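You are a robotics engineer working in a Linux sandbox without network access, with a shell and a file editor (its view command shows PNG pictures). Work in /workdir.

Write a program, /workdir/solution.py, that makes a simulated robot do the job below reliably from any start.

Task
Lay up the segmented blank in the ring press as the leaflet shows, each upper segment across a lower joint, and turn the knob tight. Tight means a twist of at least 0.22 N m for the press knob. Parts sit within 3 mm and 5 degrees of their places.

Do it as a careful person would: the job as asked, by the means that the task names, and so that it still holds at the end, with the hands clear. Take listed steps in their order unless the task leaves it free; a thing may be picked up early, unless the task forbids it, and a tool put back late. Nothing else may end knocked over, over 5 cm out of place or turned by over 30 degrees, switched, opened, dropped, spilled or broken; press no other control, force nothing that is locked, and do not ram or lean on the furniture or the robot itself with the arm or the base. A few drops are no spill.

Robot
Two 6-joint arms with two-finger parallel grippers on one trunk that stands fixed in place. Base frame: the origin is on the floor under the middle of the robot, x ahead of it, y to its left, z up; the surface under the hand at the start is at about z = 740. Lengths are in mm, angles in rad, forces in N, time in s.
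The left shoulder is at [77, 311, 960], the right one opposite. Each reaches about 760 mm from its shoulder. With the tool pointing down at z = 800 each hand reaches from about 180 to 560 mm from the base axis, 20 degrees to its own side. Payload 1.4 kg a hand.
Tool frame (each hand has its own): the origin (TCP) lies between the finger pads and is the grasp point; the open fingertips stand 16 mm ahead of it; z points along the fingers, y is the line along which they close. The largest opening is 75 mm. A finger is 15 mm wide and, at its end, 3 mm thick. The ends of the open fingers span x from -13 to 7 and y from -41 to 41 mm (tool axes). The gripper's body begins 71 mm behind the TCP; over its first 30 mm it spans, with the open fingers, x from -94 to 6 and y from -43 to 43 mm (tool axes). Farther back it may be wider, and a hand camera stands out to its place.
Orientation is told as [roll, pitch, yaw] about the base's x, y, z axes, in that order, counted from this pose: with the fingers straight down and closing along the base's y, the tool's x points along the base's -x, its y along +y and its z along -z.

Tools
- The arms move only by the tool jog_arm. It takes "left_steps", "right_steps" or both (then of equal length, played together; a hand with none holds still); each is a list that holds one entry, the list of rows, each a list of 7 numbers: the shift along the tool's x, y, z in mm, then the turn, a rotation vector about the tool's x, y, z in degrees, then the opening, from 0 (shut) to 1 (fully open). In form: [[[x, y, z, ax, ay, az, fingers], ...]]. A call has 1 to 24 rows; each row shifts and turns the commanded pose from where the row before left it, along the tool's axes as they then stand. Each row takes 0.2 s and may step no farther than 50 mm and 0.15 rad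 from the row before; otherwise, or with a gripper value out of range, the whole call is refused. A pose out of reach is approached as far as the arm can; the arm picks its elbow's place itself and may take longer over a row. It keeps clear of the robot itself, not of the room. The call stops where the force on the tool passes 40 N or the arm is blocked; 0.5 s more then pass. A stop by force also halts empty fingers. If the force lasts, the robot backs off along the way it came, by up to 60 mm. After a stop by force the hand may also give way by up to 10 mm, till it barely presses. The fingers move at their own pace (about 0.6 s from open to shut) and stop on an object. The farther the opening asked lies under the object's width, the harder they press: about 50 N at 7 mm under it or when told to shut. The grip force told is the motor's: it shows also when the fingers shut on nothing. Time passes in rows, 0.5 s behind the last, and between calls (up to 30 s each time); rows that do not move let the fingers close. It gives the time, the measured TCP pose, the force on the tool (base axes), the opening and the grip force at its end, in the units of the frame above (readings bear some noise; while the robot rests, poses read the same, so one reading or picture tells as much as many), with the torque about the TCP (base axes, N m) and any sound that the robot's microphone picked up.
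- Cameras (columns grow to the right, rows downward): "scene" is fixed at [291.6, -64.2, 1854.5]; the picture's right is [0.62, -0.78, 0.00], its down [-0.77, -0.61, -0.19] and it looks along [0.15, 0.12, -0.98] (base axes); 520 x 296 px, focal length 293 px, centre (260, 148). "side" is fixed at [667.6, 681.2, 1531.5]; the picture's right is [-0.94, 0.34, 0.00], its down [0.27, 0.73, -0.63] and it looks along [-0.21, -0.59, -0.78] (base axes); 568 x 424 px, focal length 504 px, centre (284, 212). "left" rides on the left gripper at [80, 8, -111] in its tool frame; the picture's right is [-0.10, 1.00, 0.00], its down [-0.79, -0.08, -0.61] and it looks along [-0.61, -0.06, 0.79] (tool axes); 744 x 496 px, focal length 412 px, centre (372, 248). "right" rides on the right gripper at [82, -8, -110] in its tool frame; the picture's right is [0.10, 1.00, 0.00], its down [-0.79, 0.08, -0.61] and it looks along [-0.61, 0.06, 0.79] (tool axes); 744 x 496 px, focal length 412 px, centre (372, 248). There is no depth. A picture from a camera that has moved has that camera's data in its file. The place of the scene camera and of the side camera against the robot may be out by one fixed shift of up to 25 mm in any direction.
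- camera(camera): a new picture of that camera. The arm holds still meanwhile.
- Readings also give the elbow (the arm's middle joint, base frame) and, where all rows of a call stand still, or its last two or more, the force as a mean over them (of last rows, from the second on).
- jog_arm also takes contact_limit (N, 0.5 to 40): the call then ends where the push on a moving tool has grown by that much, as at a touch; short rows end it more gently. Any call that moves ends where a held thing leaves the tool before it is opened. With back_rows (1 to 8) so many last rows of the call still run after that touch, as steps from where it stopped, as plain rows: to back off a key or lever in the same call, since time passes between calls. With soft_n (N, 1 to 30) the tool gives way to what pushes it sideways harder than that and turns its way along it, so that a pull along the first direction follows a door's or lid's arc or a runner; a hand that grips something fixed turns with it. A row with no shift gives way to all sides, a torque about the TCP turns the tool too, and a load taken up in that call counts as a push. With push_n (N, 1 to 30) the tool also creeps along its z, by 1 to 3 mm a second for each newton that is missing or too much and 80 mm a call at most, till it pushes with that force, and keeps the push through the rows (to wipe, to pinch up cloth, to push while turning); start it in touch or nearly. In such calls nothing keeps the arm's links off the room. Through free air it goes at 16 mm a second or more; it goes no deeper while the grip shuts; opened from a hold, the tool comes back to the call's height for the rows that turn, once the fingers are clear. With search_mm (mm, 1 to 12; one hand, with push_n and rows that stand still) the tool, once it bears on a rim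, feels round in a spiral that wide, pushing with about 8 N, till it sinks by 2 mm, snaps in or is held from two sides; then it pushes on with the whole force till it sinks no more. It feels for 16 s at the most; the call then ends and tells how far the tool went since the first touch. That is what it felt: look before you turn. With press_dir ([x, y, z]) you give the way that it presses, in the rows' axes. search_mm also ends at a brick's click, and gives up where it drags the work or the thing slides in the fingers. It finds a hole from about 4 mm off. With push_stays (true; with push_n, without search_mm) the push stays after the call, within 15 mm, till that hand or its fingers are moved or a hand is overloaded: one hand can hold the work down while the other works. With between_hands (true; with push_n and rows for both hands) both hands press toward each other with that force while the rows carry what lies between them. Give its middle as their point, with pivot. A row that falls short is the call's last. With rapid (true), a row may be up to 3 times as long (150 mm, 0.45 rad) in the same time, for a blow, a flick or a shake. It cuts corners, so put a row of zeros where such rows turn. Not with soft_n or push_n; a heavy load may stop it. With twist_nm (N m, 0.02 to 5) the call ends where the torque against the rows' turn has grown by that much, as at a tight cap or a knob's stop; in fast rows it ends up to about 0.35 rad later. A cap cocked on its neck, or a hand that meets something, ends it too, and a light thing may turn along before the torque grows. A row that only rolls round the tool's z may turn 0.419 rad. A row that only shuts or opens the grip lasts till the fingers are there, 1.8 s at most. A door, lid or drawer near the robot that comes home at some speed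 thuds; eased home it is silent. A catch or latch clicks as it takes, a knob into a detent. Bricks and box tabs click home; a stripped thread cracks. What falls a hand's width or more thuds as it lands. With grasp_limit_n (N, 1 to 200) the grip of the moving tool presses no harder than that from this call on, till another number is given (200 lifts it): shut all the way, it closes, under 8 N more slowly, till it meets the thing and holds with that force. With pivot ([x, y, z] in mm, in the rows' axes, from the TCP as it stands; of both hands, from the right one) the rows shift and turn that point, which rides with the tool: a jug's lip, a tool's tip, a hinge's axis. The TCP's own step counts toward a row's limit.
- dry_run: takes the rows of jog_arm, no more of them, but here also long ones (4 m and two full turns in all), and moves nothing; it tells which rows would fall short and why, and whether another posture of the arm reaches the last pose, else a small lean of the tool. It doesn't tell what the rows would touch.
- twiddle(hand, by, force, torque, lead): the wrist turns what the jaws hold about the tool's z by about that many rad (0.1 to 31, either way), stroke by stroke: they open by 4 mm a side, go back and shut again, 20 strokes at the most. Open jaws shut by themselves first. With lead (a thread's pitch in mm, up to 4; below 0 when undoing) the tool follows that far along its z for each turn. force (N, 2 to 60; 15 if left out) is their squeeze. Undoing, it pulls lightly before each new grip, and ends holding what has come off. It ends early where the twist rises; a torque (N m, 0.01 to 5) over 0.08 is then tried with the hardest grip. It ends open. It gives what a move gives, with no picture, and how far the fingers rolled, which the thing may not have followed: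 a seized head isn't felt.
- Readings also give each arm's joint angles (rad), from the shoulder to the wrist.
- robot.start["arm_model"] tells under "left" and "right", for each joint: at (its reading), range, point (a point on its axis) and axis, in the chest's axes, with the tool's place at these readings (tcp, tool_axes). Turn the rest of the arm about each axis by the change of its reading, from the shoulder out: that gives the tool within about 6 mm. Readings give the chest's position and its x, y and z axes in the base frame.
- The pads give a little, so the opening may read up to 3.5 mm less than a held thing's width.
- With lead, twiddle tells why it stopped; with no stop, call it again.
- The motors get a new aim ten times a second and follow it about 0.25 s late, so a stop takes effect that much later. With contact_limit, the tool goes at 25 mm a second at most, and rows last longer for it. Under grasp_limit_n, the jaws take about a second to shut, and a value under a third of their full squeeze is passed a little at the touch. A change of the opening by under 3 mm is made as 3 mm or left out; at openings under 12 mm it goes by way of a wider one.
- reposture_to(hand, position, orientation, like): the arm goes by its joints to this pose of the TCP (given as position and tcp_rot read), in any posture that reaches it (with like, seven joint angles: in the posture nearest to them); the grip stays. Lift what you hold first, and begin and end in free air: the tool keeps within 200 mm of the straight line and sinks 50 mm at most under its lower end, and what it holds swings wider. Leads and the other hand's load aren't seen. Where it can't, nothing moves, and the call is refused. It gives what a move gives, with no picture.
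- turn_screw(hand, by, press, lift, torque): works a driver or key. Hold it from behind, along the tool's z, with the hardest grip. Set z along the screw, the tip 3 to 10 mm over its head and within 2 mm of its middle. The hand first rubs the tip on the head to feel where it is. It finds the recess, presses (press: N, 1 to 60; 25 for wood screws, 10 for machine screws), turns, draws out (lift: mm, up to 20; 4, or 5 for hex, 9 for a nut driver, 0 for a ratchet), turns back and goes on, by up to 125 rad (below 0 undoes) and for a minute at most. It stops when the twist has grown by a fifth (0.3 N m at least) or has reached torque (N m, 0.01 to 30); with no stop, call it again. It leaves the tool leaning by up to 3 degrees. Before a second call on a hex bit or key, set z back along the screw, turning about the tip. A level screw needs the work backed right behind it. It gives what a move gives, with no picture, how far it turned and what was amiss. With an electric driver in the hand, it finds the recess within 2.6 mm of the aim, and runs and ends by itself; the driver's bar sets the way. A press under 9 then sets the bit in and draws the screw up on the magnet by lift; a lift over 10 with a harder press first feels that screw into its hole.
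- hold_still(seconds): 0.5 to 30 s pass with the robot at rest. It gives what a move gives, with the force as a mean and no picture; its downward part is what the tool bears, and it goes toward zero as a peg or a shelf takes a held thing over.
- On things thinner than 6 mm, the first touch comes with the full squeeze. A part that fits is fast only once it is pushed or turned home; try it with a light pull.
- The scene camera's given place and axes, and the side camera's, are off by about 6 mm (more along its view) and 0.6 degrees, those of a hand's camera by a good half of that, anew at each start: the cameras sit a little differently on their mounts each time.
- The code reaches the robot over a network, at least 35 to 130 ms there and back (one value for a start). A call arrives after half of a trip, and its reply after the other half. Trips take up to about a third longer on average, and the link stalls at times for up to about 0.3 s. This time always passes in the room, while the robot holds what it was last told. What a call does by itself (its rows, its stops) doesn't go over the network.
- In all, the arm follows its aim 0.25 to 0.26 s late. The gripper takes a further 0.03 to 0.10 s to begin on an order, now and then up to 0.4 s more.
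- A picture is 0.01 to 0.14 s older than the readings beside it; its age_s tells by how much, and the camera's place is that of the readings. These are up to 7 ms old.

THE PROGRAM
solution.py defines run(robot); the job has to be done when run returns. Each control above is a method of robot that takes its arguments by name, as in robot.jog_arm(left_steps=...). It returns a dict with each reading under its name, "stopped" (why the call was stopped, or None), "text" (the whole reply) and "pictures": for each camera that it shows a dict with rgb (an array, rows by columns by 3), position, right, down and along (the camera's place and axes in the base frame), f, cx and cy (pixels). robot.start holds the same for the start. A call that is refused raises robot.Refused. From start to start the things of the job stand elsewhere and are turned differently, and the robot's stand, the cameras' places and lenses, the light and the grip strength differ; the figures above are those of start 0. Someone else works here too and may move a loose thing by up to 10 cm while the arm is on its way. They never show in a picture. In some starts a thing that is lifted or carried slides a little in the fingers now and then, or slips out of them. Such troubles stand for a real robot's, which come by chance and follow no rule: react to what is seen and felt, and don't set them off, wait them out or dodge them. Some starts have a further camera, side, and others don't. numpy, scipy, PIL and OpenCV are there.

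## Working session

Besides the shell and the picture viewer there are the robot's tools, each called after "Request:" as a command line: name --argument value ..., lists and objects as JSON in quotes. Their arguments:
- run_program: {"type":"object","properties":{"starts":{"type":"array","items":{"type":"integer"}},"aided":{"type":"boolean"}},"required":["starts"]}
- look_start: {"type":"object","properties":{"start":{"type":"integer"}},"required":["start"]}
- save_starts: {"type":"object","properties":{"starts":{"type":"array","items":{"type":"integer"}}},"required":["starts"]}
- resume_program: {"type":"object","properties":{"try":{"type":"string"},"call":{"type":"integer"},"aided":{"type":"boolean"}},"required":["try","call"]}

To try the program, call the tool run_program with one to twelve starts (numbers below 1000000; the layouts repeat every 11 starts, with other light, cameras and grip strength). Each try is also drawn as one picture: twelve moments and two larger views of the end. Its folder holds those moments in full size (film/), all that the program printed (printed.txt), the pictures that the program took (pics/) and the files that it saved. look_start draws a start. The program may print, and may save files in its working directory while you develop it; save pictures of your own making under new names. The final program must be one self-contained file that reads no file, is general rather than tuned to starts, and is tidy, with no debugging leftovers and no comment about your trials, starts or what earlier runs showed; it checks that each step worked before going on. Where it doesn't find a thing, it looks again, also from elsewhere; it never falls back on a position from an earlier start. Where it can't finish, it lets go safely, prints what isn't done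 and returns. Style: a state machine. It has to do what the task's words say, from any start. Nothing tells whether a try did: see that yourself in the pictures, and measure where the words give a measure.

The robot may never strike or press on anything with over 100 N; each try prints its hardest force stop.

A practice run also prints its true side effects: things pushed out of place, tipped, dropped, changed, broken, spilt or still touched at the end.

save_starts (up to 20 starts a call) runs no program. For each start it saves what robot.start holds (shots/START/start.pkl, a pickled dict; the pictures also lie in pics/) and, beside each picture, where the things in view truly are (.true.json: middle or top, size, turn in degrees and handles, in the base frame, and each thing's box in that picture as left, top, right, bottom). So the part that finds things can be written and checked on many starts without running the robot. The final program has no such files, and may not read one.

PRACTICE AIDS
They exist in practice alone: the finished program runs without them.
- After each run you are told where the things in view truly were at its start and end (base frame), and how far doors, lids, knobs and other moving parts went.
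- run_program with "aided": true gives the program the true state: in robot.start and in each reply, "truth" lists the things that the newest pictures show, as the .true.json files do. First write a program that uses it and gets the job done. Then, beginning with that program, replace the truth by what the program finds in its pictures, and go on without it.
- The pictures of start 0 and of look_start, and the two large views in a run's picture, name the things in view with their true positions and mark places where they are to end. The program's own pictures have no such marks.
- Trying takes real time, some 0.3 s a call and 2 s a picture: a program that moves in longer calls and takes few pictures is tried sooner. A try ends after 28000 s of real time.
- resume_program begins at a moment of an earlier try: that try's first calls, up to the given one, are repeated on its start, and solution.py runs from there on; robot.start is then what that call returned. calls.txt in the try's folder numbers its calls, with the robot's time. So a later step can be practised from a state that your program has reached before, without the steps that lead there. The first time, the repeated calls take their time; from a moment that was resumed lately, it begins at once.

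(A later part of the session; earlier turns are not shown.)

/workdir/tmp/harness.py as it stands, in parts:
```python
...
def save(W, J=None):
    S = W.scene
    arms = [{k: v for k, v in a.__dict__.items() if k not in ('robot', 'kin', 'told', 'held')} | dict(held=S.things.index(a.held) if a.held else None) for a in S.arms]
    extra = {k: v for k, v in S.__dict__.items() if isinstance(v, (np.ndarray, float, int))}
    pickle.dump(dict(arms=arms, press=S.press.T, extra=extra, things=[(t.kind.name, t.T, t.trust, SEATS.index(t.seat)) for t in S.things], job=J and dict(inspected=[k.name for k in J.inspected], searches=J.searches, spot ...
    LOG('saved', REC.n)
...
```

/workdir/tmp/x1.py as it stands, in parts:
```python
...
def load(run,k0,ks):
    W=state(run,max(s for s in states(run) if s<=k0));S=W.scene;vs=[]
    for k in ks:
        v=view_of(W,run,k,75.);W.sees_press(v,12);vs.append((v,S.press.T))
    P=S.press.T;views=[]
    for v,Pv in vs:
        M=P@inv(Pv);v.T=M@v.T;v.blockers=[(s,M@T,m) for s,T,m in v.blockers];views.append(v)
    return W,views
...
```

```bash
cd /workdir && cat src/scene.py
```

```text
# --------------------------------------------------------------------------- what stands where

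class Kind:
    """A sort of thing: shape, grasps, colour, number, the radii of its patch in a picture, and the ways it lies."""

    def __init__(self, name, shape, grasps, material, number, radii, yaws, sides=()):
        self.name, self.shape, self.grasps = name, shape, grasps
        self.material, self.number, self.radii = material, number, radii
        self.upright = about(2, np.array(yaws) * DEG)
        self.rests = np.concatenate([self.upright] + [about(2, np.array(turns) * DEG) @ R for R, turns in sides])


SEGMENT_SIDES = [(about(0, -90 * DEG), range(0, 180, 15)), (about(0, 90 * DEG), range(0, 180, 15)),
                 (about(1, 90 * DEG) @ about(2, MITRE), range(0, 360, 20))]
SEGMENT_ASKEW = np.concatenate([about(2, np.arange(0, 360, 20) * DEG) @ about(1, math.acos(1 - k / 50)) @ about(2, 2.4 * k)
                                for k in range(51)])
WALNUT = Kind("walnut segment", SEGMENT, SEGMENT_GRASPS, "walnut", 8, (7.5, 30), range(0, 360, 15), SEGMENT_SIDES)
MAPLE = Kind("maple segment", SEGMENT, SEGMENT_GRASPS, "pale", 4, (6.5, 26), range(0, 360, 15), SEGMENT_SIDES)
PADAUK = Kind("padauk segment", SEGMENT, SEGMENT_GRASPS, "padauk", 4, (6.5, 30), range(0, 360, 15), SEGMENT_SIDES)
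TOP_PLATE = Kind("plate", PLATE, PLATE_GRASPS, "pale", 1, (18, 75), [0])
STAR_KNOB = Kind("knob", KNOB, KNOB_GRASPS, "black", 1, (7, 26), range(0, 60, 15),
                 [(about(0, 27 * DEG), range(0, 360, 30))])
RING_PRESS = Kind("press", PRESS, ROD_GRASPS, "pale", 1, (24, 100), (0, 22))
PARTS = [TOP_PLATE, PADAUK, WALNUT, MAPLE, STAR_KNOB]


class Seat:
    """The place of a part in the press's frame, and how far it is under the rod's end; layers count from the trough up."""

    def __init__(self, kind, layer, degrees=0.0):
        self.kind, self.layer = kind, layer
        if kind.shape is SEGMENT:
            self.T = pose(about(2, degrees * DEG)) @ pose(about(2, -90 * DEG), (RING_RADIUS, 0, BED + THICK * (layer + 0.5)))
        else:
            self.T = shift((BED + 2 * THICK + PLATE_TOP * (layer - 2)) * UP)
        self.travel = ROD_TOP - self.T[2, 3]

    def near(self, along=0.0, out=0.0, up=0.0, tip=0.0, end=0.0):
        """A pose beside the seat, with the outer edge raised by tip and the right end lowered by end (degrees)."""
        return self.T @ pose(about(0, tip * DEG) @ about(1, end * DEG), (along, out, up))

    def adjoins(self, other):
        return other is not self and other.layer == self.layer and norm(other.T[:3, 3] - self.T[:3, 3]) < 45


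# The leaflet's steps; angles count anticlockwise from the side of the press that is farthest from the robot.
LEAFLET = [[Seat(WALNUT, 0, 0)], [Seat(WALNUT, 0, a) for a in (45, 90, 135)],
           [Seat(WALNUT, 0, a) for a in (180, 225, 270, 315)],
           [Seat(MAPLE, 1, 22.5 + a) for a in (0, 90, 180, 270)],
           [Seat(PADAUK, 1, 67.5 + a) for a in (0, 90, 180, 270)],
           [Seat(TOP_PLATE, 2)], [Seat(STAR_KNOB, 3)]]


class Thing:
    """A thing with its pose, the trust in that pose, and its seat in the press once it is laid."""

    def __init__(self, kind, T, trust=0.0):
        self.kind, self.shape, self.T, self.trust = kind, kind.shape, T, trust
        self.seat = None
        self.failures = 0

    @property
    def p(self):
        return self.T[:3, 3]

    @property
    def body(self):
        return self.shape.solids, self.T, 0.5

    @property
    def upright(self):
        return self.T[2, 2] > 0.8

    @property
    def grasps(self):
        return EDGEWISE_GRASPS if self.shape is SEGMENT and not self.upright else self.kind.grasps

    @property
    def stance(self):
        """The frame of its grasps: a segment is taken by its faces if it lies on edge, and level if it leans in the press."""
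        if self.grasps is EDGEWISE_GRASPS:
            across = self.T[:3, 2]
            along = unit(np.cross(across, UP))
            return pose(np.c_[along, across, np.cross(along, across)], self.p)
        if self.shape is SEGMENT and self.p[2] > MAT_Z + 18 and self.T[2, 2] > 0.93:
            return pose(about(2, yaw_of(self.T)), self.p)
        return self.T

    @property
    def in_stance(self):
        """Its pose in that frame once the fingers have squared it up."""
        return inv(self.stance) @ self.T if self.grasps is EDGEWISE_GRASPS else np.eye(4)


class Scene:
    """The arms, the press with what is laid in it, the loose parts and the furniture around them."""

    def __init__(self, robot):
        self.arms = [Arm(robot, "left"), Arm(robot, "right")]
        self.press, self.things, self.first_sighting = None, [], None
        self.maybe_askew = set()
        self.home = pose(WORLD, (570, 0, MAT_Z))
        self.given = self.home
        self.grid = np.mgrid[225:751:25, -550:551:25, 0:1].reshape(3, -1).T.astype(float)
        self.unseen = np.ones(len(self.grid))

    @property
    def spots(self):
        """Points all over the part of the table where things may lie."""
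        return self.grid + (0, self.home[1, 3], MAT_Z + 10)

    @property
    def mat(self):
        """The mat as a body that hides the feet of things behind it."""
        return [MAT], self.home, 0.0

    @property
    def loose(self):
        held = [arm.held for arm in self.arms]
        return [t for t in self.things if t.seat is None and t not in held]

    @property
    def laid(self):
        return [t for t in self.things if t.seat is not None]

    @property
    def strays(self):
        """The things that lie on the press, but not in a seat."""
        return [t for t in self.loose if norm((t.p - self.press.p)[:2]) < 92]

    def open_seats(self, seats):
        taken = [t.seat for t in self.things]
        return [seat for seat in seats if seat not in taken]

    def next_seats(self):
        """The seats that may be filled now; the lower ring grows from its ends, so that only its last gap is tight."""
        seats = next(filter(None, map(self.open_seats, LEAFLET)), [])
        return [s for s in seats if s.layer == 0 and any(s.adjoins(t.seat) for t in self.laid)] or seats

    def seats_for(self, stray, seats):
        """Of the seats, the one that is nearest to the stray, unless another stray is in its way."""
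        places = np.array([apply(self.press.T, seat.T[:3, 3]) for seat in seats])
        nearest = norm(places - stray.p).argmin()
        return [] if any(norm(t.p - places[nearest]) < 34 for t in self.strays if t is not stray) else [seats[nearest]]

    def forget(self, things):
        self.things = [t for t in self.things if t not in things]

    def the(self, kind):
        return next(t for t in self.things if t.kind is kind)

    def other(self, arm):
        return self.arms[arm is self.arms[0]]

    def on_mat(self, pts, margin=0.0):
        return (np.abs(pts[..., :2] - self.home[:2, 3]) < MAT_HALF - margin).all(-1)

    def ground(self, pts, margin=0.0):
        return np.where(self.on_mat(pts, margin), MAT_Z, TABLE_Z)

    def bodies(self, *left_out):
        return [t.body for t in [self.press] + self.things if t is not None and t not in left_out]

    def view(self, arm, picture):
        other = self.other(arm)
        return View(picture, arm.T @ arm.mount, hand_bodies(arm.T, arm.width) + whole_hand(other.side, other.T, other.width))

    def look(self, arm):
        return self.view(arm, arm.picture())

    def move_press(self, T):
        for thing in self.laid:
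            thing.T = rigid(T @ inv(self.press.T) @ thing.T)
        self.press.T = rigid(T)

    def sight_press(self, view):
        """The best fit of the press, sought where it was and at the broad pale patches of the view."""
        others, best = self.bodies(self.press), Fit(self.home)
        for start in self.press_guesses(view):
            middle = start[:3, 3]
            ray, reach = unit(middle - view.eye), int(32 * view.scale_at(middle))
            turns = [rot(ray * roll * DEG) @ about(2, yaw * DEG) for roll in (0, -4, 4) for yaw in (0, -7, 7)]
            guesses = [pose(R @ start[:3, :3], middle + ray * depth) for R in turns for depth in (0, -14, 14)]
            fit = search(view, PRESS, guesses, reach, (30, 30, 20, 4, 4, 8), others, keep=5)
            for _ in range(2):
                if 0.3 < fit.quality < 0.76:
                    guesses = [shift(ray * depth) @ fit.T for depth in (0, -4, 4, -9, 9)]
                    fit = search(view, PRESS, guesses, reach // 3, (30, 30, 20, 4, 4, 8), others, keep=5)
            best = max(best, fit, key=lambda fit: fit.quality)
            if best.quality > 0.7:
                break
        return best

    def press_guesses(self, view):
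        if self.press is not None:
            yield from self.press.T @ pose(RING_PRESS.rests)
        colours = self.colours(view)
        for spot in colours.patches(RING_PRESS.material, colours.free, RING_PRESS.radii)[:3]:
            yield from pose(RING_PRESS.rests, (*spot[:2], MAT_Z))

    def colours(self, view):
        return Colours(view, self.on_mat, self.on_table)

    def on_table(self, pts):
        x, y = pts[..., 0] - self.home[0, 3], np.abs(pts[..., 1] - self.home[1, 3])
        return (x > -380) & (x < 192) & (y < 600)

    def may_lie(self, pts):
        """Whether the points are on the table and off the boards at its sides."""
        boards = (pts[..., 0] > self.home[0, 3] - 75) & (np.abs(pts[..., 1] - self.home[1, 3]) > 452)
        return self.on_table(pts) & ~boards

    def in_sight(self, view, thing):
        """The share of a thing that the view should show."""
        return view.sees(apply(thing.T, thing.shape.corners), self.bodies(thing)).mean()

    def hover(self, shape, T, margin=0.0):
        """How far above the mat or the table a shape is."""
        pts = apply(T, shape.dots)
        return (pts[..., 2] - self.ground(pts, margin)).min(-1)

    def grounding(self, shape, T, bodies=()):
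        """How likely (0 to 1) the shape rests in that pose on the ground or the bodies, wherever the mat's edge runs."""
        margin = -EDGE_DOUBT if self.on_mat(T[:3, 3], -EDGE_DOUBT) else math.inf
        miss = max(self.gap(shape, T, bodies, margin), -self.hover(shape, T, EDGE_DOUBT), 0.0)
        return 1 / (1 + (miss / 12) ** 2)

    def lowered(self, view, shape, T, margin=0.0):
        """The pose moved along the line of sight till the shape touches the ground."""
        ray = T[:3, 3] - view.eye
        return shift(-ray / ray[2] * self.hover(shape, T, margin)) @ T

    def lying(self, kind, spot):
        """The poses in which the kind may lie at the spot, leaning ones too at the mat's edge."""
        turns, beyond = [kind.rests], np.abs(spot[:2] - self.home[:2, 3]) - MAT_HALF
        if abs(beyond.max()) < kind.shape.radius:
            outward = WORLD[beyond.argmax()] * np.sign(spot - self.home[:3, 3])
            turns += [rot(np.cross(UP, outward) * lean * DEG) @ kind.upright for lean in (12, 23)]
        T = pose(np.concatenate(turns), spot)
        return shift(-self.hover(kind.shape, T)[:, None] * UP) @ T

    def identify(self, colours, open_pixels, kind, spot, others):
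        """The best fit of the kind to the patch of colour at the spot."""
        view, shape, others, spread = colours.view, kind.shape, others + [self.mat], (9, 9, 1.2, 3, 3, 15)
        poses = colours.matches(kind.material, open_pixels, shape, self.lying(kind, spot))[:8]
        fits = [refine(view, shape, self.lowered(view, shape, T), spread, others, reaches=(9, 7, 5, 4, 3, 2.2, 1.6, 1.6))
                for T in poses]
        if shape is KNOB or shape is SEGMENT and not self.on_mat(spot, 25):
            for rests in np.split(kind.rests, [len(kind.upright)]):
                guesses = [self.lowered(view, shape, T, 0.0 if shape is KNOB else math.inf) for T in pose(rests, spot)]
                fits.append(search(view, shape, guesses, int(16 * view.scale_at(spot)), spread, others, keep=4))
        best = Fit(None)
        for fit in fits:
            fit.quality *= min(1.0, fit.seen / 0.65) * self.grounding(shape, fit.T)
            if fit.quality > best.quality:
                inside, around = colours.shares(kind.material, open_pixels, (shape.solids, fit.T, 0))
                fit.quality *= min(1.0, inside / 0.55) * min(1.0, 1.3 - around)
                best = max(best, fit, key=lambda fit: fit.quality)
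        return best

    def find_afresh(self, view, thing):
        """The best fit of a loose thing, however it lies, to the patches of its colour near its place."""
        colours, others, kind = self.colours(view), self.bodies(thing), thing.kind
        open_pixels = colours.free & ~view.mask(others, 4)
        spots = [spot for spot in colours.patches(kind.material, open_pixels, kind.radii) if norm((spot - thing.p)[:2]) < 32]
        fits = [self.identify(colours, open_pixels, kind, spot, others) for spot in spots[:2]]
        return max(fits, key=lambda fit: fit.quality, default=Fit(thing.T))

    def detect_seated(self, colours):
        """The segments that lie in or near the seats that are next to be filled."""
        view, fixed, found = colours.view, self.bodies(*self.strays), []
        open_pixels = colours.free & ~view.mask([t.body for t in self.laid if t.seat.layer], 2)
        for seat in next(filter(None, map(self.open_seats, LEAFLET[:5])), []):
            guesses = [self.press.T @ turned(seat.near(up=up), turn) for up in (0, 4) for turn in (0, -10, 10)]
            if colours.shares(seat.kind.material, open_pixels, (SEGMENT.solids, guesses[0], 0))[0] > 0.5:
                fit = search(view, SEGMENT, guesses, int(8 * view.scale_at(self.press.p)), (6, 6, 3, 8, 8, 10), fixed)
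                if fit.quality * min(1.0, fit.seen / 0.55) > 0.55:
                    found.append(Thing(seat.kind, fit.T, fit.quality))
        return found

    def detect(self, colours):
        """The loose things that a view shows."""
        view, found = colours.view, self.detect_seated(colours)
        fixed = self.bodies(*self.loose)
        for kind in PARTS:
            bodies = fixed + [thing.body for thing in found]
            open_pixels = colours.free & ~view.mask(bodies, 4)
            for spot in colours.patches(kind.material, open_pixels, kind.radii)[:12]:
                if open_pixels[tuple(np.round(view.project(spot)).astype(int)[::-1])]:
                    fit = self.identify(colours, open_pixels, kind, spot, bodies)
                    if fit.quality > 0.48 and self.may_lie(fit.T[:3, 3]) and self.gap(kind.shape, fit.T, fixed, EDGE_DOUBT) > -7:
                        found.append(Thing(kind, fit.T, fit.quality - norm(spot - view.eye) / 2500))
                        bodies = bodies + [found[-1].body]
                        open_pixels = open_pixels & ~view.mask(bodies[-1:], 4)
        return found

    def detect_askew(self, colours, kind):
        """A segment of the kind that lies anyhow, on the press or against other things; or None."""
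        view, known = colours.view, self.bodies()
        alike = view.mask([t.body for t in self.things if t.kind.material == kind.material], 3)
        coloured = colours.masks[kind.material] & ~alike
        if kind.material == RING_PRESS.material:
            coloured &= ~colours.plain(view.mask([self.press.body], 3) & ~view.mask(self.bodies(self.press)))
            open_pixels = colours.free & (coloured | ~view.mask(known, 3))
        else:
            open_pixels = colours.free & (coloured | ~view.mask(self.bodies(self.press), 3))
        best = Fit(None)
        for spot in colours.patches(kind.material, open_pixels, (4.5, 30))[:3]:
            ray = (spot - view.eye) / (spot - view.eye)[2]
            poses = colours.matches(kind.material, open_pixels, SEGMENT, pose(SEGMENT_ASKEW, spot + 14 * ray))[:70]
            guesses = [shift(rise * (T[:3, 3] - view.eye) / (T[2, 3] - view.eye[2])) @ T for T in poses for rise in (-12, 0, 14, 30)]
            guesses = [T for T in guesses if -7 < self.gap(SEGMENT, T, known) < 9]
            if guesses:
                fit = search(view, SEGMENT, guesses, 7, (10, 10, 10, 12, 12, 12), known, keep=14)
                fit = max(fit, refine(view, SEGMENT, fit.T, (10, 10, 10, 12, 12, 12), known), key=lambda fit: fit.quality)
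                inside = colours.shares(kind.material, open_pixels, (SEGMENT.solids, fit.T, 0))[0]
                fit.quality *= min(1.0, fit.seen / 0.55) * min(1.0, inside / 0.6)
                fit.quality /= 1 + (self.gap(SEGMENT, fit.T, known) / 14) ** 2
                best = max(best, fit, key=lambda fit: fit.quality)
        if best.quality < 0.5 or not self.may_lie(best.T[:3, 3]):
            return None
        return Thing(kind, best.T if best.T[2, 2] > 0 else best.T @ pose(about(1, math.pi)), best.quality - 0.15)

    def bears_out(self, view, thing):
        """Whether a further view speaks for a doubtful thing, or at least does not speak against it."""
        known, colours = self.bodies(), self.colours(view)
        fit = search(view, thing.shape, [thing.T], int(8 * view.scale_at(thing.p)), (6, 6, 6, 8, 8, 8), known)
        inside = colours.shares(thing.kind.material, colours.free, (thing.shape.solids, fit.T, 0))[0]
        return self.in_sight(view, thing) < 0.3 or fit.quality * min(1.0, inside / 0.5) > 0.5

    def gap(self, shape, T, bodies, margin=0.0):
        """How far a shape is from the ground or the nearest of the bodies; below zero if it reaches into one."""
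        pts = apply(T, shape.dots)
        near = [(s, inv(B)) for solids, B, _ in bodies if norm(B[:3, 3] - T[:3, 3]) < 150 for s in solids]
        return min([self.hover(shape, T, margin)] + [s.distance(apply(back, pts)).min() for s, back in near])

    def take_stock(self, view):
        """Brings the loose things up to date with a view: better poses, new things and things that are gone."""
        colours = self.colours(view)
        around = self.spots[:, None] + circle(28, 4, 0)
        shown = view.sees(around.reshape(-1, 3), [self.press.body]).reshape(-1, 4).all(1)
        self.unseen *= np.where(shown, np.clip((norm(self.spots - view.eye) - 330) / 300, 0.1, 1.0), 1.0)
        for thing in self.loose:
            if norm(thing.p - view.eye) < 500 and self.in_sight(view, thing) > 0.7:
                if colours.shares(thing.kind.material, colours.free, thing.body)[0] < 0.25:
                    self.things.remove(thing)
        for new in self.detect(colours):
            old = [t for t in self.loose if norm(t.p - new.p) < (25 if t.kind is new.kind else 15)]
            if all(t.trust < new.trust for t in old):
                new.failures = max([t.failures for t in old], default=0)
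                self.things = [t for t in self.things if t not in old] + [new]
        for kind in PARTS:
            while sum(t.kind is kind for t in self.things) > kind.number:
                self.things.remove(min((t for t in self.loose if t.kind is kind), key=lambda t: t.trust))
        self.maybe_askew |= set(PARTS) - set(self.missing())

    def least_seen(self, near):
        """The spot around which the most table has not been seen well, spots near the given one coming first."""
        spots = self.spots
        wanted = self.unseen * (norm(spots - self.press.p) > 90) * self.may_lie(spots)
        close = norm(spots[:, None] - spots) < 90
        best = (close @ wanted / (250 + norm(spots - near))).argmax()
        self.unseen[close[best]] *= 0.5
        return spots[best]

    def missing(self):
        return [kind for kind in PARTS if sum(t.kind is kind for t in self.things) < kind.number]


def find_mount(arm, picture):
    """The true place of the hand's camera, from the outline of the open fingers."""
    view = View(picture, arm.nominal_mount)
    guesses = [shift(arm.nominal_mount[:3, 2] * depth) for depth in (-8, -4, 0, 4, 8)]
    fit = search(view, finger_outline(arm.width), guesses, 24, (4, 4, 4, 0.3, 0.3, 0.3))
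    return Fit(inv(fit.T) @ arm.nominal_mount, fit.quality)


def squared_up(T, yaw=0.0):
    """Of the eight poses in which the press looks the same, the one that is turned most nearly by the yaw."""
    return T @ pose(about(2, wrap(yaw_of(T) - yaw, 2 * MITRE) + yaw - yaw_of(T)))


def calibrate(arms, sightings):
    """Sets the arms' errors so that all sightings (arm, joints, press in the camera's frame) agree.

    Returns the pose of the press and how far (mm) each sighting still is from it.
    """
    def press_at(x):
        return pose(about(2, x[22] * DEG), (x[20], x[21], MAT_Z))

    def residuals(x):
        for arm, scores in zip(arms, x[:20].reshape(2, 10)):
            arm.set_errors(arm.USUAL_ERRORS + scores * arm.ERROR_SPREAD)
        misses = [difference(press_at(x), arm.kin.forward(joints + arm.bend(joints)) @ arm.mount @ seen)
                  for arm, joints, seen in sightings]
        return np.r_[(np.array(misses) / [1.0, 1.0, 0.7, 0.22 * DEG, 0.22 * DEG, 0.35 * DEG]).ravel(), x[:20]]

    arm, joints, seen = sightings[0]
    first = arm.kin.forward(joints) @ arm.mount @ seen
    best = least_squares(residuals, np.r_[np.zeros(20), first[:2, 3], yaw_of(first) / DEG], loss="soft_l1", f_scale=2.0)
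    return press_at(best.x), norm(residuals(best.x)[:-20].reshape(-1, 6)[:, :3])
```

```bash
cd /workdir && cat src/kin.py | sed -n 75,160p; cat src/shapes.py; ls shots/8 shots/8/pics 2>/dev/null; ls runs/033_start41 | head -20 | tr '\n' ' '
```

```text
def apply(T, pts):
    """Points under one pose, or under each pose of a stack."""
    pts = np.asarray(pts, float)
    if T.ndim == 2:
        return pts @ T[:3, :3].T + T[:3, 3]
    return pts @ np.swapaxes(T[..., :3, :3], -1, -2) + T[..., None, :3, 3]


def nudged(T, step):
    return T @ pose(rot(step[3:]), step[:3])


def turned(T, degrees):
    """The pose, or one pose for each angle, turned about its own z."""
    return T @ pose(about(2, np.asarray(degrees) * DEG))


def difference(T, goal):
    """The step, in the axes of T, that leads to goal."""
    D = inv(T) @ goal
    return np.r_[D[:3, 3], rotvec(D[:3, :3])]


def yaw_of(T):
    return math.atan2(T[1, 0], T[0, 0])


def tilt_of(T):
    return math.acos(min(1.0, abs(T[2, 2])))


def tool_pose(p, yaw=0.0, tilt=0.0, spin=0.0):
    """Fingers down, tipped forward by tilt towards the heading yaw and spun about their own axis (degrees)."""
    return pose(about(2, yaw * DEG) @ about(1, -tilt * DEG) @ TOOL_DOWN @ about(2, spin * DEG), p)


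class Kinematics:
    """One arm; its joints are azimuth, shoulder, elbow, wrist pitch, wrist lean and roll."""
    SHOULDER, UPPER, FORE, WRIST, STRAIGHT = 20.0, 264.0, 252.2, 74.0, 0.240
    TCP = np.array([44.0, 0.0, 166.3])
    LOW = np.array([-2.5, -1.535, 0.33, -1.535, -1.535, -2.059])
    HIGH = np.array([2.5, 2.059, 3.054, 1.535, 1.535, 2.059])

    def __init__(self, side):
        self.side = side
        self.base = np.array([60.0, 300.0 * side, 960.0])

    def from_reading(self, q):
        s = self.side
        return np.array([-s * q[0], q[1], q[3], q[4], s * (q[5] - math.pi / 2), -s * q[6]])

    def forward(self, q):
        az, shoulder, elbow, wrist, lean, roll = np.moveaxis(q, -1, 0)
        links = ((self.UPPER, shoulder), (self.FORE, shoulder + elbow - self.STRAIGHT),
                 (self.WRIST, shoulder + elbow + wrist))
        r = self.SHOULDER + sum(length * np.sin(a) for length, a in links)
        z = sum(length * np.cos(a) for length, a in links)
        R = about(2, az) @ about(1, links[2][1]) @ about(0, -lean) @ about(2, roll)
        return pose(R, self.base + np.stack([r * np.cos(az), r * np.sin(az), z], -1) + R @ self.TCP)

    def inverse(self, T):
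        """Elbow-up joints for the poses; NaN where they lie out of reach."""
        R = T[..., :3, :3]
        w = T[..., :3, 3] - R @ self.TCP - self.base
        az = np.arctan2(w[..., 1], w[..., 0])
        L = about(2, -az) @ R
        lean = np.arcsin(np.clip(L[..., 1, 2], -1, 1))
        pitch = (np.arctan2(L[..., 0, 2], L[..., 2, 2]) + 1.0) % (2 * math.pi) - 1.0
        roll = np.arctan2(L[..., 1, 0], L[..., 1, 1])
        r = np.hypot(w[..., 0], w[..., 1]) - self.SHOULDER - self.WRIST * np.sin(pitch)
        z = w[..., 2] - self.WRIST * np.cos(pitch)
        c = (r * r + z * z - self.UPPER ** 2 - self.FORE ** 2) / (2 * self.UPPER * self.FORE)
        bend = np.where(np.abs(c) <= 1, np.arccos(np.clip(c, -1, 1)), np.nan)
        shoulder = np.arctan2(r, z) - np.arctan2(self.FORE * np.sin(bend), self.UPPER + self.FORE * c)
        elbow = bend + self.STRAIGHT
        return np.stack([az, shoulder, elbow, pitch - shoulder - elbow, lean, roll], -1)

    def jacobian(self, q):
        """Shift of the TCP and turn of the tool, in base axes, for a small step of each joint."""
        T, moved = self.forward(q), self.forward(q + 1e-5 * np.eye(6))
        return np.c_[moved[:, :3, 3] - T[:3, 3], rotvec(moved[:, :3, :3] @ T[:3, :3].T)].T / 1e-5

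    def ease(self, q):
        """How far (degrees) the joints are from their limits; the bend of the elbow counts about half."""
        low = (q - self.LOW) * [1, 1, 0.56, 1, 1, 1]
        return np.nan_to_num(np.minimum(low, self.HIGH - q).min(-1) / DEG, nan=-90.0)


# --------------------------------------------------------------------------- the things of the job

TABLE_Z, MAT_Z = 740.0, 749.0
MAT_HALF, EDGE_DOUBT = np.array([152.0, 398.0]), 8.0
FLOOR, BED, RIM, ROD_TOP = 11.0, 11.7, 17.0, 94.0
RING_RADIUS, THICK, WIDE, LONG = 52.0, 22.0, 28.0, 54.25
PLATE_THICK, PLATE_TOP, PITCH = 9.0, 31.0, 1.25
MITRE = 22.5 * DEG


def octagon(apothem, z):
    return circle(apothem / math.cos(MITRE), 8, z, MITRE)


def press_shape():
    """Origin under the rod; x points at the middle of a side."""
    outer, trough, island = octagon(88.0, RIM), octagon(66.75, RIM), octagon(37.25, RIM)
    solids = [prism(outer, 0, FLOOR), prism(island, FLOOR - 1, RIM), prism(circle(4.0, 10, 0), FLOOR, ROD_TOP)]
    solids += [prism(np.r_[a, b], FLOOR - 1, RIM) for a, b in zip(loop(outer), loop(trough))]
    edges = [loop(outer), loop(trough), loop(island), loop(at_height(outer, 0)), loop(at_height(trough, FLOOR)),
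             loop(at_height(island, FLOOR)), np.stack([outer, at_height(outer, 0)], 1), loop(circle(3.3, 8, ROD_TOP))]
    return Shape(solids, edges, [(0, 0, 4.0, RIM + 2, ROD_TOP - 7)])


def segment_shape(bevels, bevel=0.8):
    """Origin in the middle; x runs along the ring and y outwards. Only close views show both edges of the bevels."""
    def face(inset, z):
        y = np.array([1, 1, -1, -1]) * (WIDE / 2 - inset)
        half = LONG / 2 - inset / math.cos(MITRE) + (y - WIDE / 2) * math.tan(MITRE)
        return np.c_[half * [1, -1, -1, 1], y, np.full(4, z)]

    sides = [face(0, THICK / 2 - bevel), face(0, bevel - THICK / 2)]
    flats = [face(bevel if bevels else 3.0, z) for z in (THICK / 2, -THICK / 2)]
    return Shape([Solid(np.concatenate(sides + flats))], [*map(loop, sides + flats * bevels), np.stack(sides, 1)])


def plate_shape(radius=66.0, thick=PLATE_THICK, hub=18.0, top=PLATE_TOP, bevel=1.0):
    """Origin in the middle of the underside."""
    disc = [circle(radius, 48, bevel), circle(radius, 48, thick - bevel), circle(radius - bevel, 48, thick)]
    boss = [circle(hub, 32, thick), circle(hub, 32, top - bevel), circle(hub - bevel, 32, top)]
    solids = [Solid(np.concatenate([at_height(disc[2], 0), *disc])[::2]), Solid(np.concatenate(boss)[::2])]
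    return Shape(solids, [*map(loop, disc[:2] + boss + [circle(5.3, 16, top)])],
                 [(0, 0, hub, thick + 1, top - 2), (0, 0, radius, 1.5, thick - 1.5)])


def knob_shape(mean=19.1, wave=2.0, low=8.9, top=21.7, boss=8.3, bevel=0.4):
    """Origin under the brass boss; x points at a lobe."""
    def star(inset, z):
        rim = circle(1.0, 60, 0)
        return at_height(rim * (mean - inset + wave * np.cos(np.arange(60) * math.pi / 5))[:, None], z)

    body = star(0.5, 0)
    bars = [prism(body[(np.r_[-3:4, 27:34] + 10 * k) % 60], low + 0.4, top - 0.4) for k in range(3)]
    lobes = [(x, y, 4.5, low + 1.5, top - 1.5) for x, y, _ in circle(mean + wave - 4.5, 6, 0)]
    return Shape(bars + [prism(circle(mean - wave - 0.5, 12, 0), low + 0.4, top - 0.4), prism(circle(boss, 16, 0), 0, low + 1)],
                 [loop(star(bevel, top - bevel)), loop(star(bevel, low + bevel)), loop(circle(boss, 16, 0))],
                 lobes + [(0, 0, boss, 0.5, low - 0.5)])


PRESS, PLATE, KNOB = press_shape(), plate_shape(), knob_shape()
SEGMENT, HELD_SEGMENT = segment_shape(False), segment_shape(True)
MAT = box(*(np.outer(MAT_HALF + EDGE_DOUBT / 2, (-1, 1))), (-30, -2))
FULL_PRESS = PRESS.solids + [prism(octagon(68.0, 0), FLOOR, BED + 2 * THICK)]


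# --------------------------------------------------------------------------- the hand, in its tool frame

def finger(side, sections):
    """A piece of a shut finger through sections (z, x of its back, thickness)."""
    return Solid([(x, side * y, z) for z, back, thick in sections for x in (back, 6.5) for y in (0, thick)])


FINGERS = {side: [finger(side, ((16, -6.5, 3), (-11, -30, 7.3))),
                  finger(side, ((-11, -30, 7.3), (-49, -66, 23), (-57, -88, 25), (-68, -88, 25)))] for side in (1, -1)}
PALM = [box((-94, 7), (-44, 44), (-105, -66)), box((-6, 7), (-40, 40), (-68, -56)),
        box((-80, -8), (-36, 36), (-215, -105))]
CAMERA = {side: [box((66, 101), (8 * side - 15, 8 * side + 15), (-136, -101)),
                 box((-8, 70), (8 * side - 5, 8 * side + 5), (-126, -114))] for side in (1, -1)}


def hand_bodies(T, width):
    """The parts of the hand that its camera sees."""
    return [(PALM[:2], T, 1.5)] + [(FINGERS[s], T @ shift((0, s * width / 2, 0)), 1.0) for s in (1, -1)]


def whole_hand(side, T, width):
    return hand_bodies(T, width) + [(PALM[2:] + CAMERA[side], T, 1.5)]


def finger_outline(width):
    """The edges of the open fingers that stand out against the room."""
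    marks = np.array([(5.71, 0.27, 17.76), (-6.98, -0.47, 14.82), (-48.45, 1.98, -31.71),
                      (6.55, 2.66, 15.92), (6.59, 7.37, -10.69), (6.86, 22.89, -48.5)]) + [0, width / 2, 0]
    ends = marks[[(0, 1), (1, 2), (3, 4), (4, 5), (0, 3)], :]
    ends = ends + (ends[:, ::-1] - ends) * 0.08
    return Shape([], [ends, ends * [1, -1, 1]])
shots/8:
pics
start.pkl

shots/8/pics:
000_left.json
000_left.png
000_left.true.json
000_right.json
000_right.png
000_right.true.json
000_scene.json
000_scene.png
000_scene.true.json
000_side.json
000_side.png
000_side.true.json
calls.txt film film.png log.txt pics printed.txt solution.py state103.pkl state111.pkl state128.pkl state150.pkl state160.pkl state162.pkl state164.pkl state167.pkl state170.pkl state172.pkl state175.pkl state179.pkl state181.pkl 
```

```bash
cd /workdir && python3 - <<'E'
import json
d=json.load(open('shots/8/pics/000_scene.true.json'))
print(type(d)); 
for t in (d if isinstance(d,list) else d.get('things',d)): print(str(t)[:200])
E
python3 -c "
from PIL import Image
a=Image.open('/workdir/shots/8/pics/000_side.png');print(a.size);a.resize((1136,848),Image.LANCZOS).save('/workdir/tmp/m.png')"
```

```text
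<class 'dict'>
{'name': 'ring press', 'centre': [570.0, -50.0, 796.0], 'size': [176.0, 176.0, 94.0], 'yaw': -90.0, 'tilt': 0, 'foot_top_z': [749.0, 843.0], 'box': [270, 147, 321, 197]}
{'name': 'walnut segment', 'centre': [434.0, -9.0, 760.0], 'size': [54.0, 28.0, 22.0], 'yaw': -101.0, 'tilt': 0, 'foot_top_z': [749.0, 771.0], 'box': [277, 131, 290, 143]}
{'name': 'walnut segment', 'centre': [339.0, 91.0, 751.0], 'size': [54.0, 28.0, 22.0], 'yaw': 126.0, 'tilt': 0, 'foot_top_z': [740.0, 762.0], 'box': [283, 99, 293, 112]}
{'name': 'walnut segment', 'centre': [348.0, 303.0, 751.0], 'size': [54.0, 28.0, 22.0], 'yaw': 25.0, 'tilt': 0, 'foot_top_z': [740.0, 762.0], 'box': [325, 76, 338, 88]}
{'name': 'walnut segment', 'centre': [459.0, 374.0, 754.0], 'size': [54.0, 28.0, 22.0], 'yaw': -4.0, 'tilt': 90, 'foot_top_z': [740.0, 768.0], 'box': [355, 87, 367, 101]}
{'name': 'walnut segment', 'centre': [525.0, -205.0, 760.0], 'size': [54.0, 28.0, 22.0], 'yaw': -90.0, 'tilt': 0, 'foot_top_z': [749.0, 771.0], 'box': [247, 179, 262, 193]}
{'name': 'walnut segment', 'centre': [393.0, -122.0, 751.0], 'size': [54.0, 28.0, 22.0], 'yaw': 110.0, 'tilt': 0, 'foot_top_z': [740.0, 762.0], 'box': [244, 137, 257, 151]}
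{'name': 'walnut segment', 'centre': [294.0, -342.0, 751.0], 'size': [54.0, 28.0, 22.0], 'yaw': 107.0, 'tilt': 0, 'foot_top_z': [740.0, 762.0], 'box': [179, 148, 193, 162]}
{'name': 'walnut segment', 'centre': [464.0, -441.0, 760.0], 'size': [54.0, 28.0, 22.0], 'yaw': 102.0, 'tilt': 0, 'foot_top_z': [749.0, 771.0], 'box': [177, 200, 193, 215]}
{'name': 'maple segment', 'centre': [698.0, 91.0, 760.0], 'size': [54.0, 28.0, 22.0], 'yaw': -76.0, 'tilt': 0, 'foot_top_z': [749.0, 771.0], 'box': [342, 171, 356, 186]}
{'name': 'maple segment', 'centre': [578.0, 111.0, 760.0], 'size': [54.0, 28.0, 22.0], 'yaw': 39.0, 'tilt': 0, 'foot_top_z': [749.0, 771.0], 'box': [324, 143, 339, 155]}
{'name': 'maple segment', 'centre': [557.0, 204.0, 760.0], 'size': [54.0, 28.0, 22.0], 'yaw': -18.0, 'tilt': 0, 'foot_top_z': [749.0, 771.0], 'box': [341, 124, 353, 138]}
{'name': 'maple segment', 'centre': [621.0, 323.0, 760.0], 'size': [54.0, 28.0, 22.0], 'yaw': 140.0, 'tilt': 0, 'foot_top_z': [749.0, 771.0], 'box': [375, 121, 386, 136]}
{'name': 'padauk segment', 'centre': [740.0, -106.0, 754.0], 'size': [54.0, 28.0, 22.0], 'yaw': -91.0, 'tilt': 90, 'foot_top_z': [740.0, 768.0], 'box': [304, 213, 319, 227]}
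{'name': 'padauk segment', 'centre': [689.0, -217.0, 760.0], 'size': [54.0, 28.0, 22.0], 'yaw': 80.0, 'tilt': 0, 'foot_top_z': [749.0, 771.0], 'box': [268, 218, 284, 232]}
{'name': 'padauk segment', 'centre': [525.0, -290.0, 760.0], 'size': [54.0, 28.0, 22.0], 'yaw': -90.0, 'tilt': 0, 'foot_top_z': [749.0, 771.0], 'box': [227, 192, 242, 206]}
(568, 424)
```

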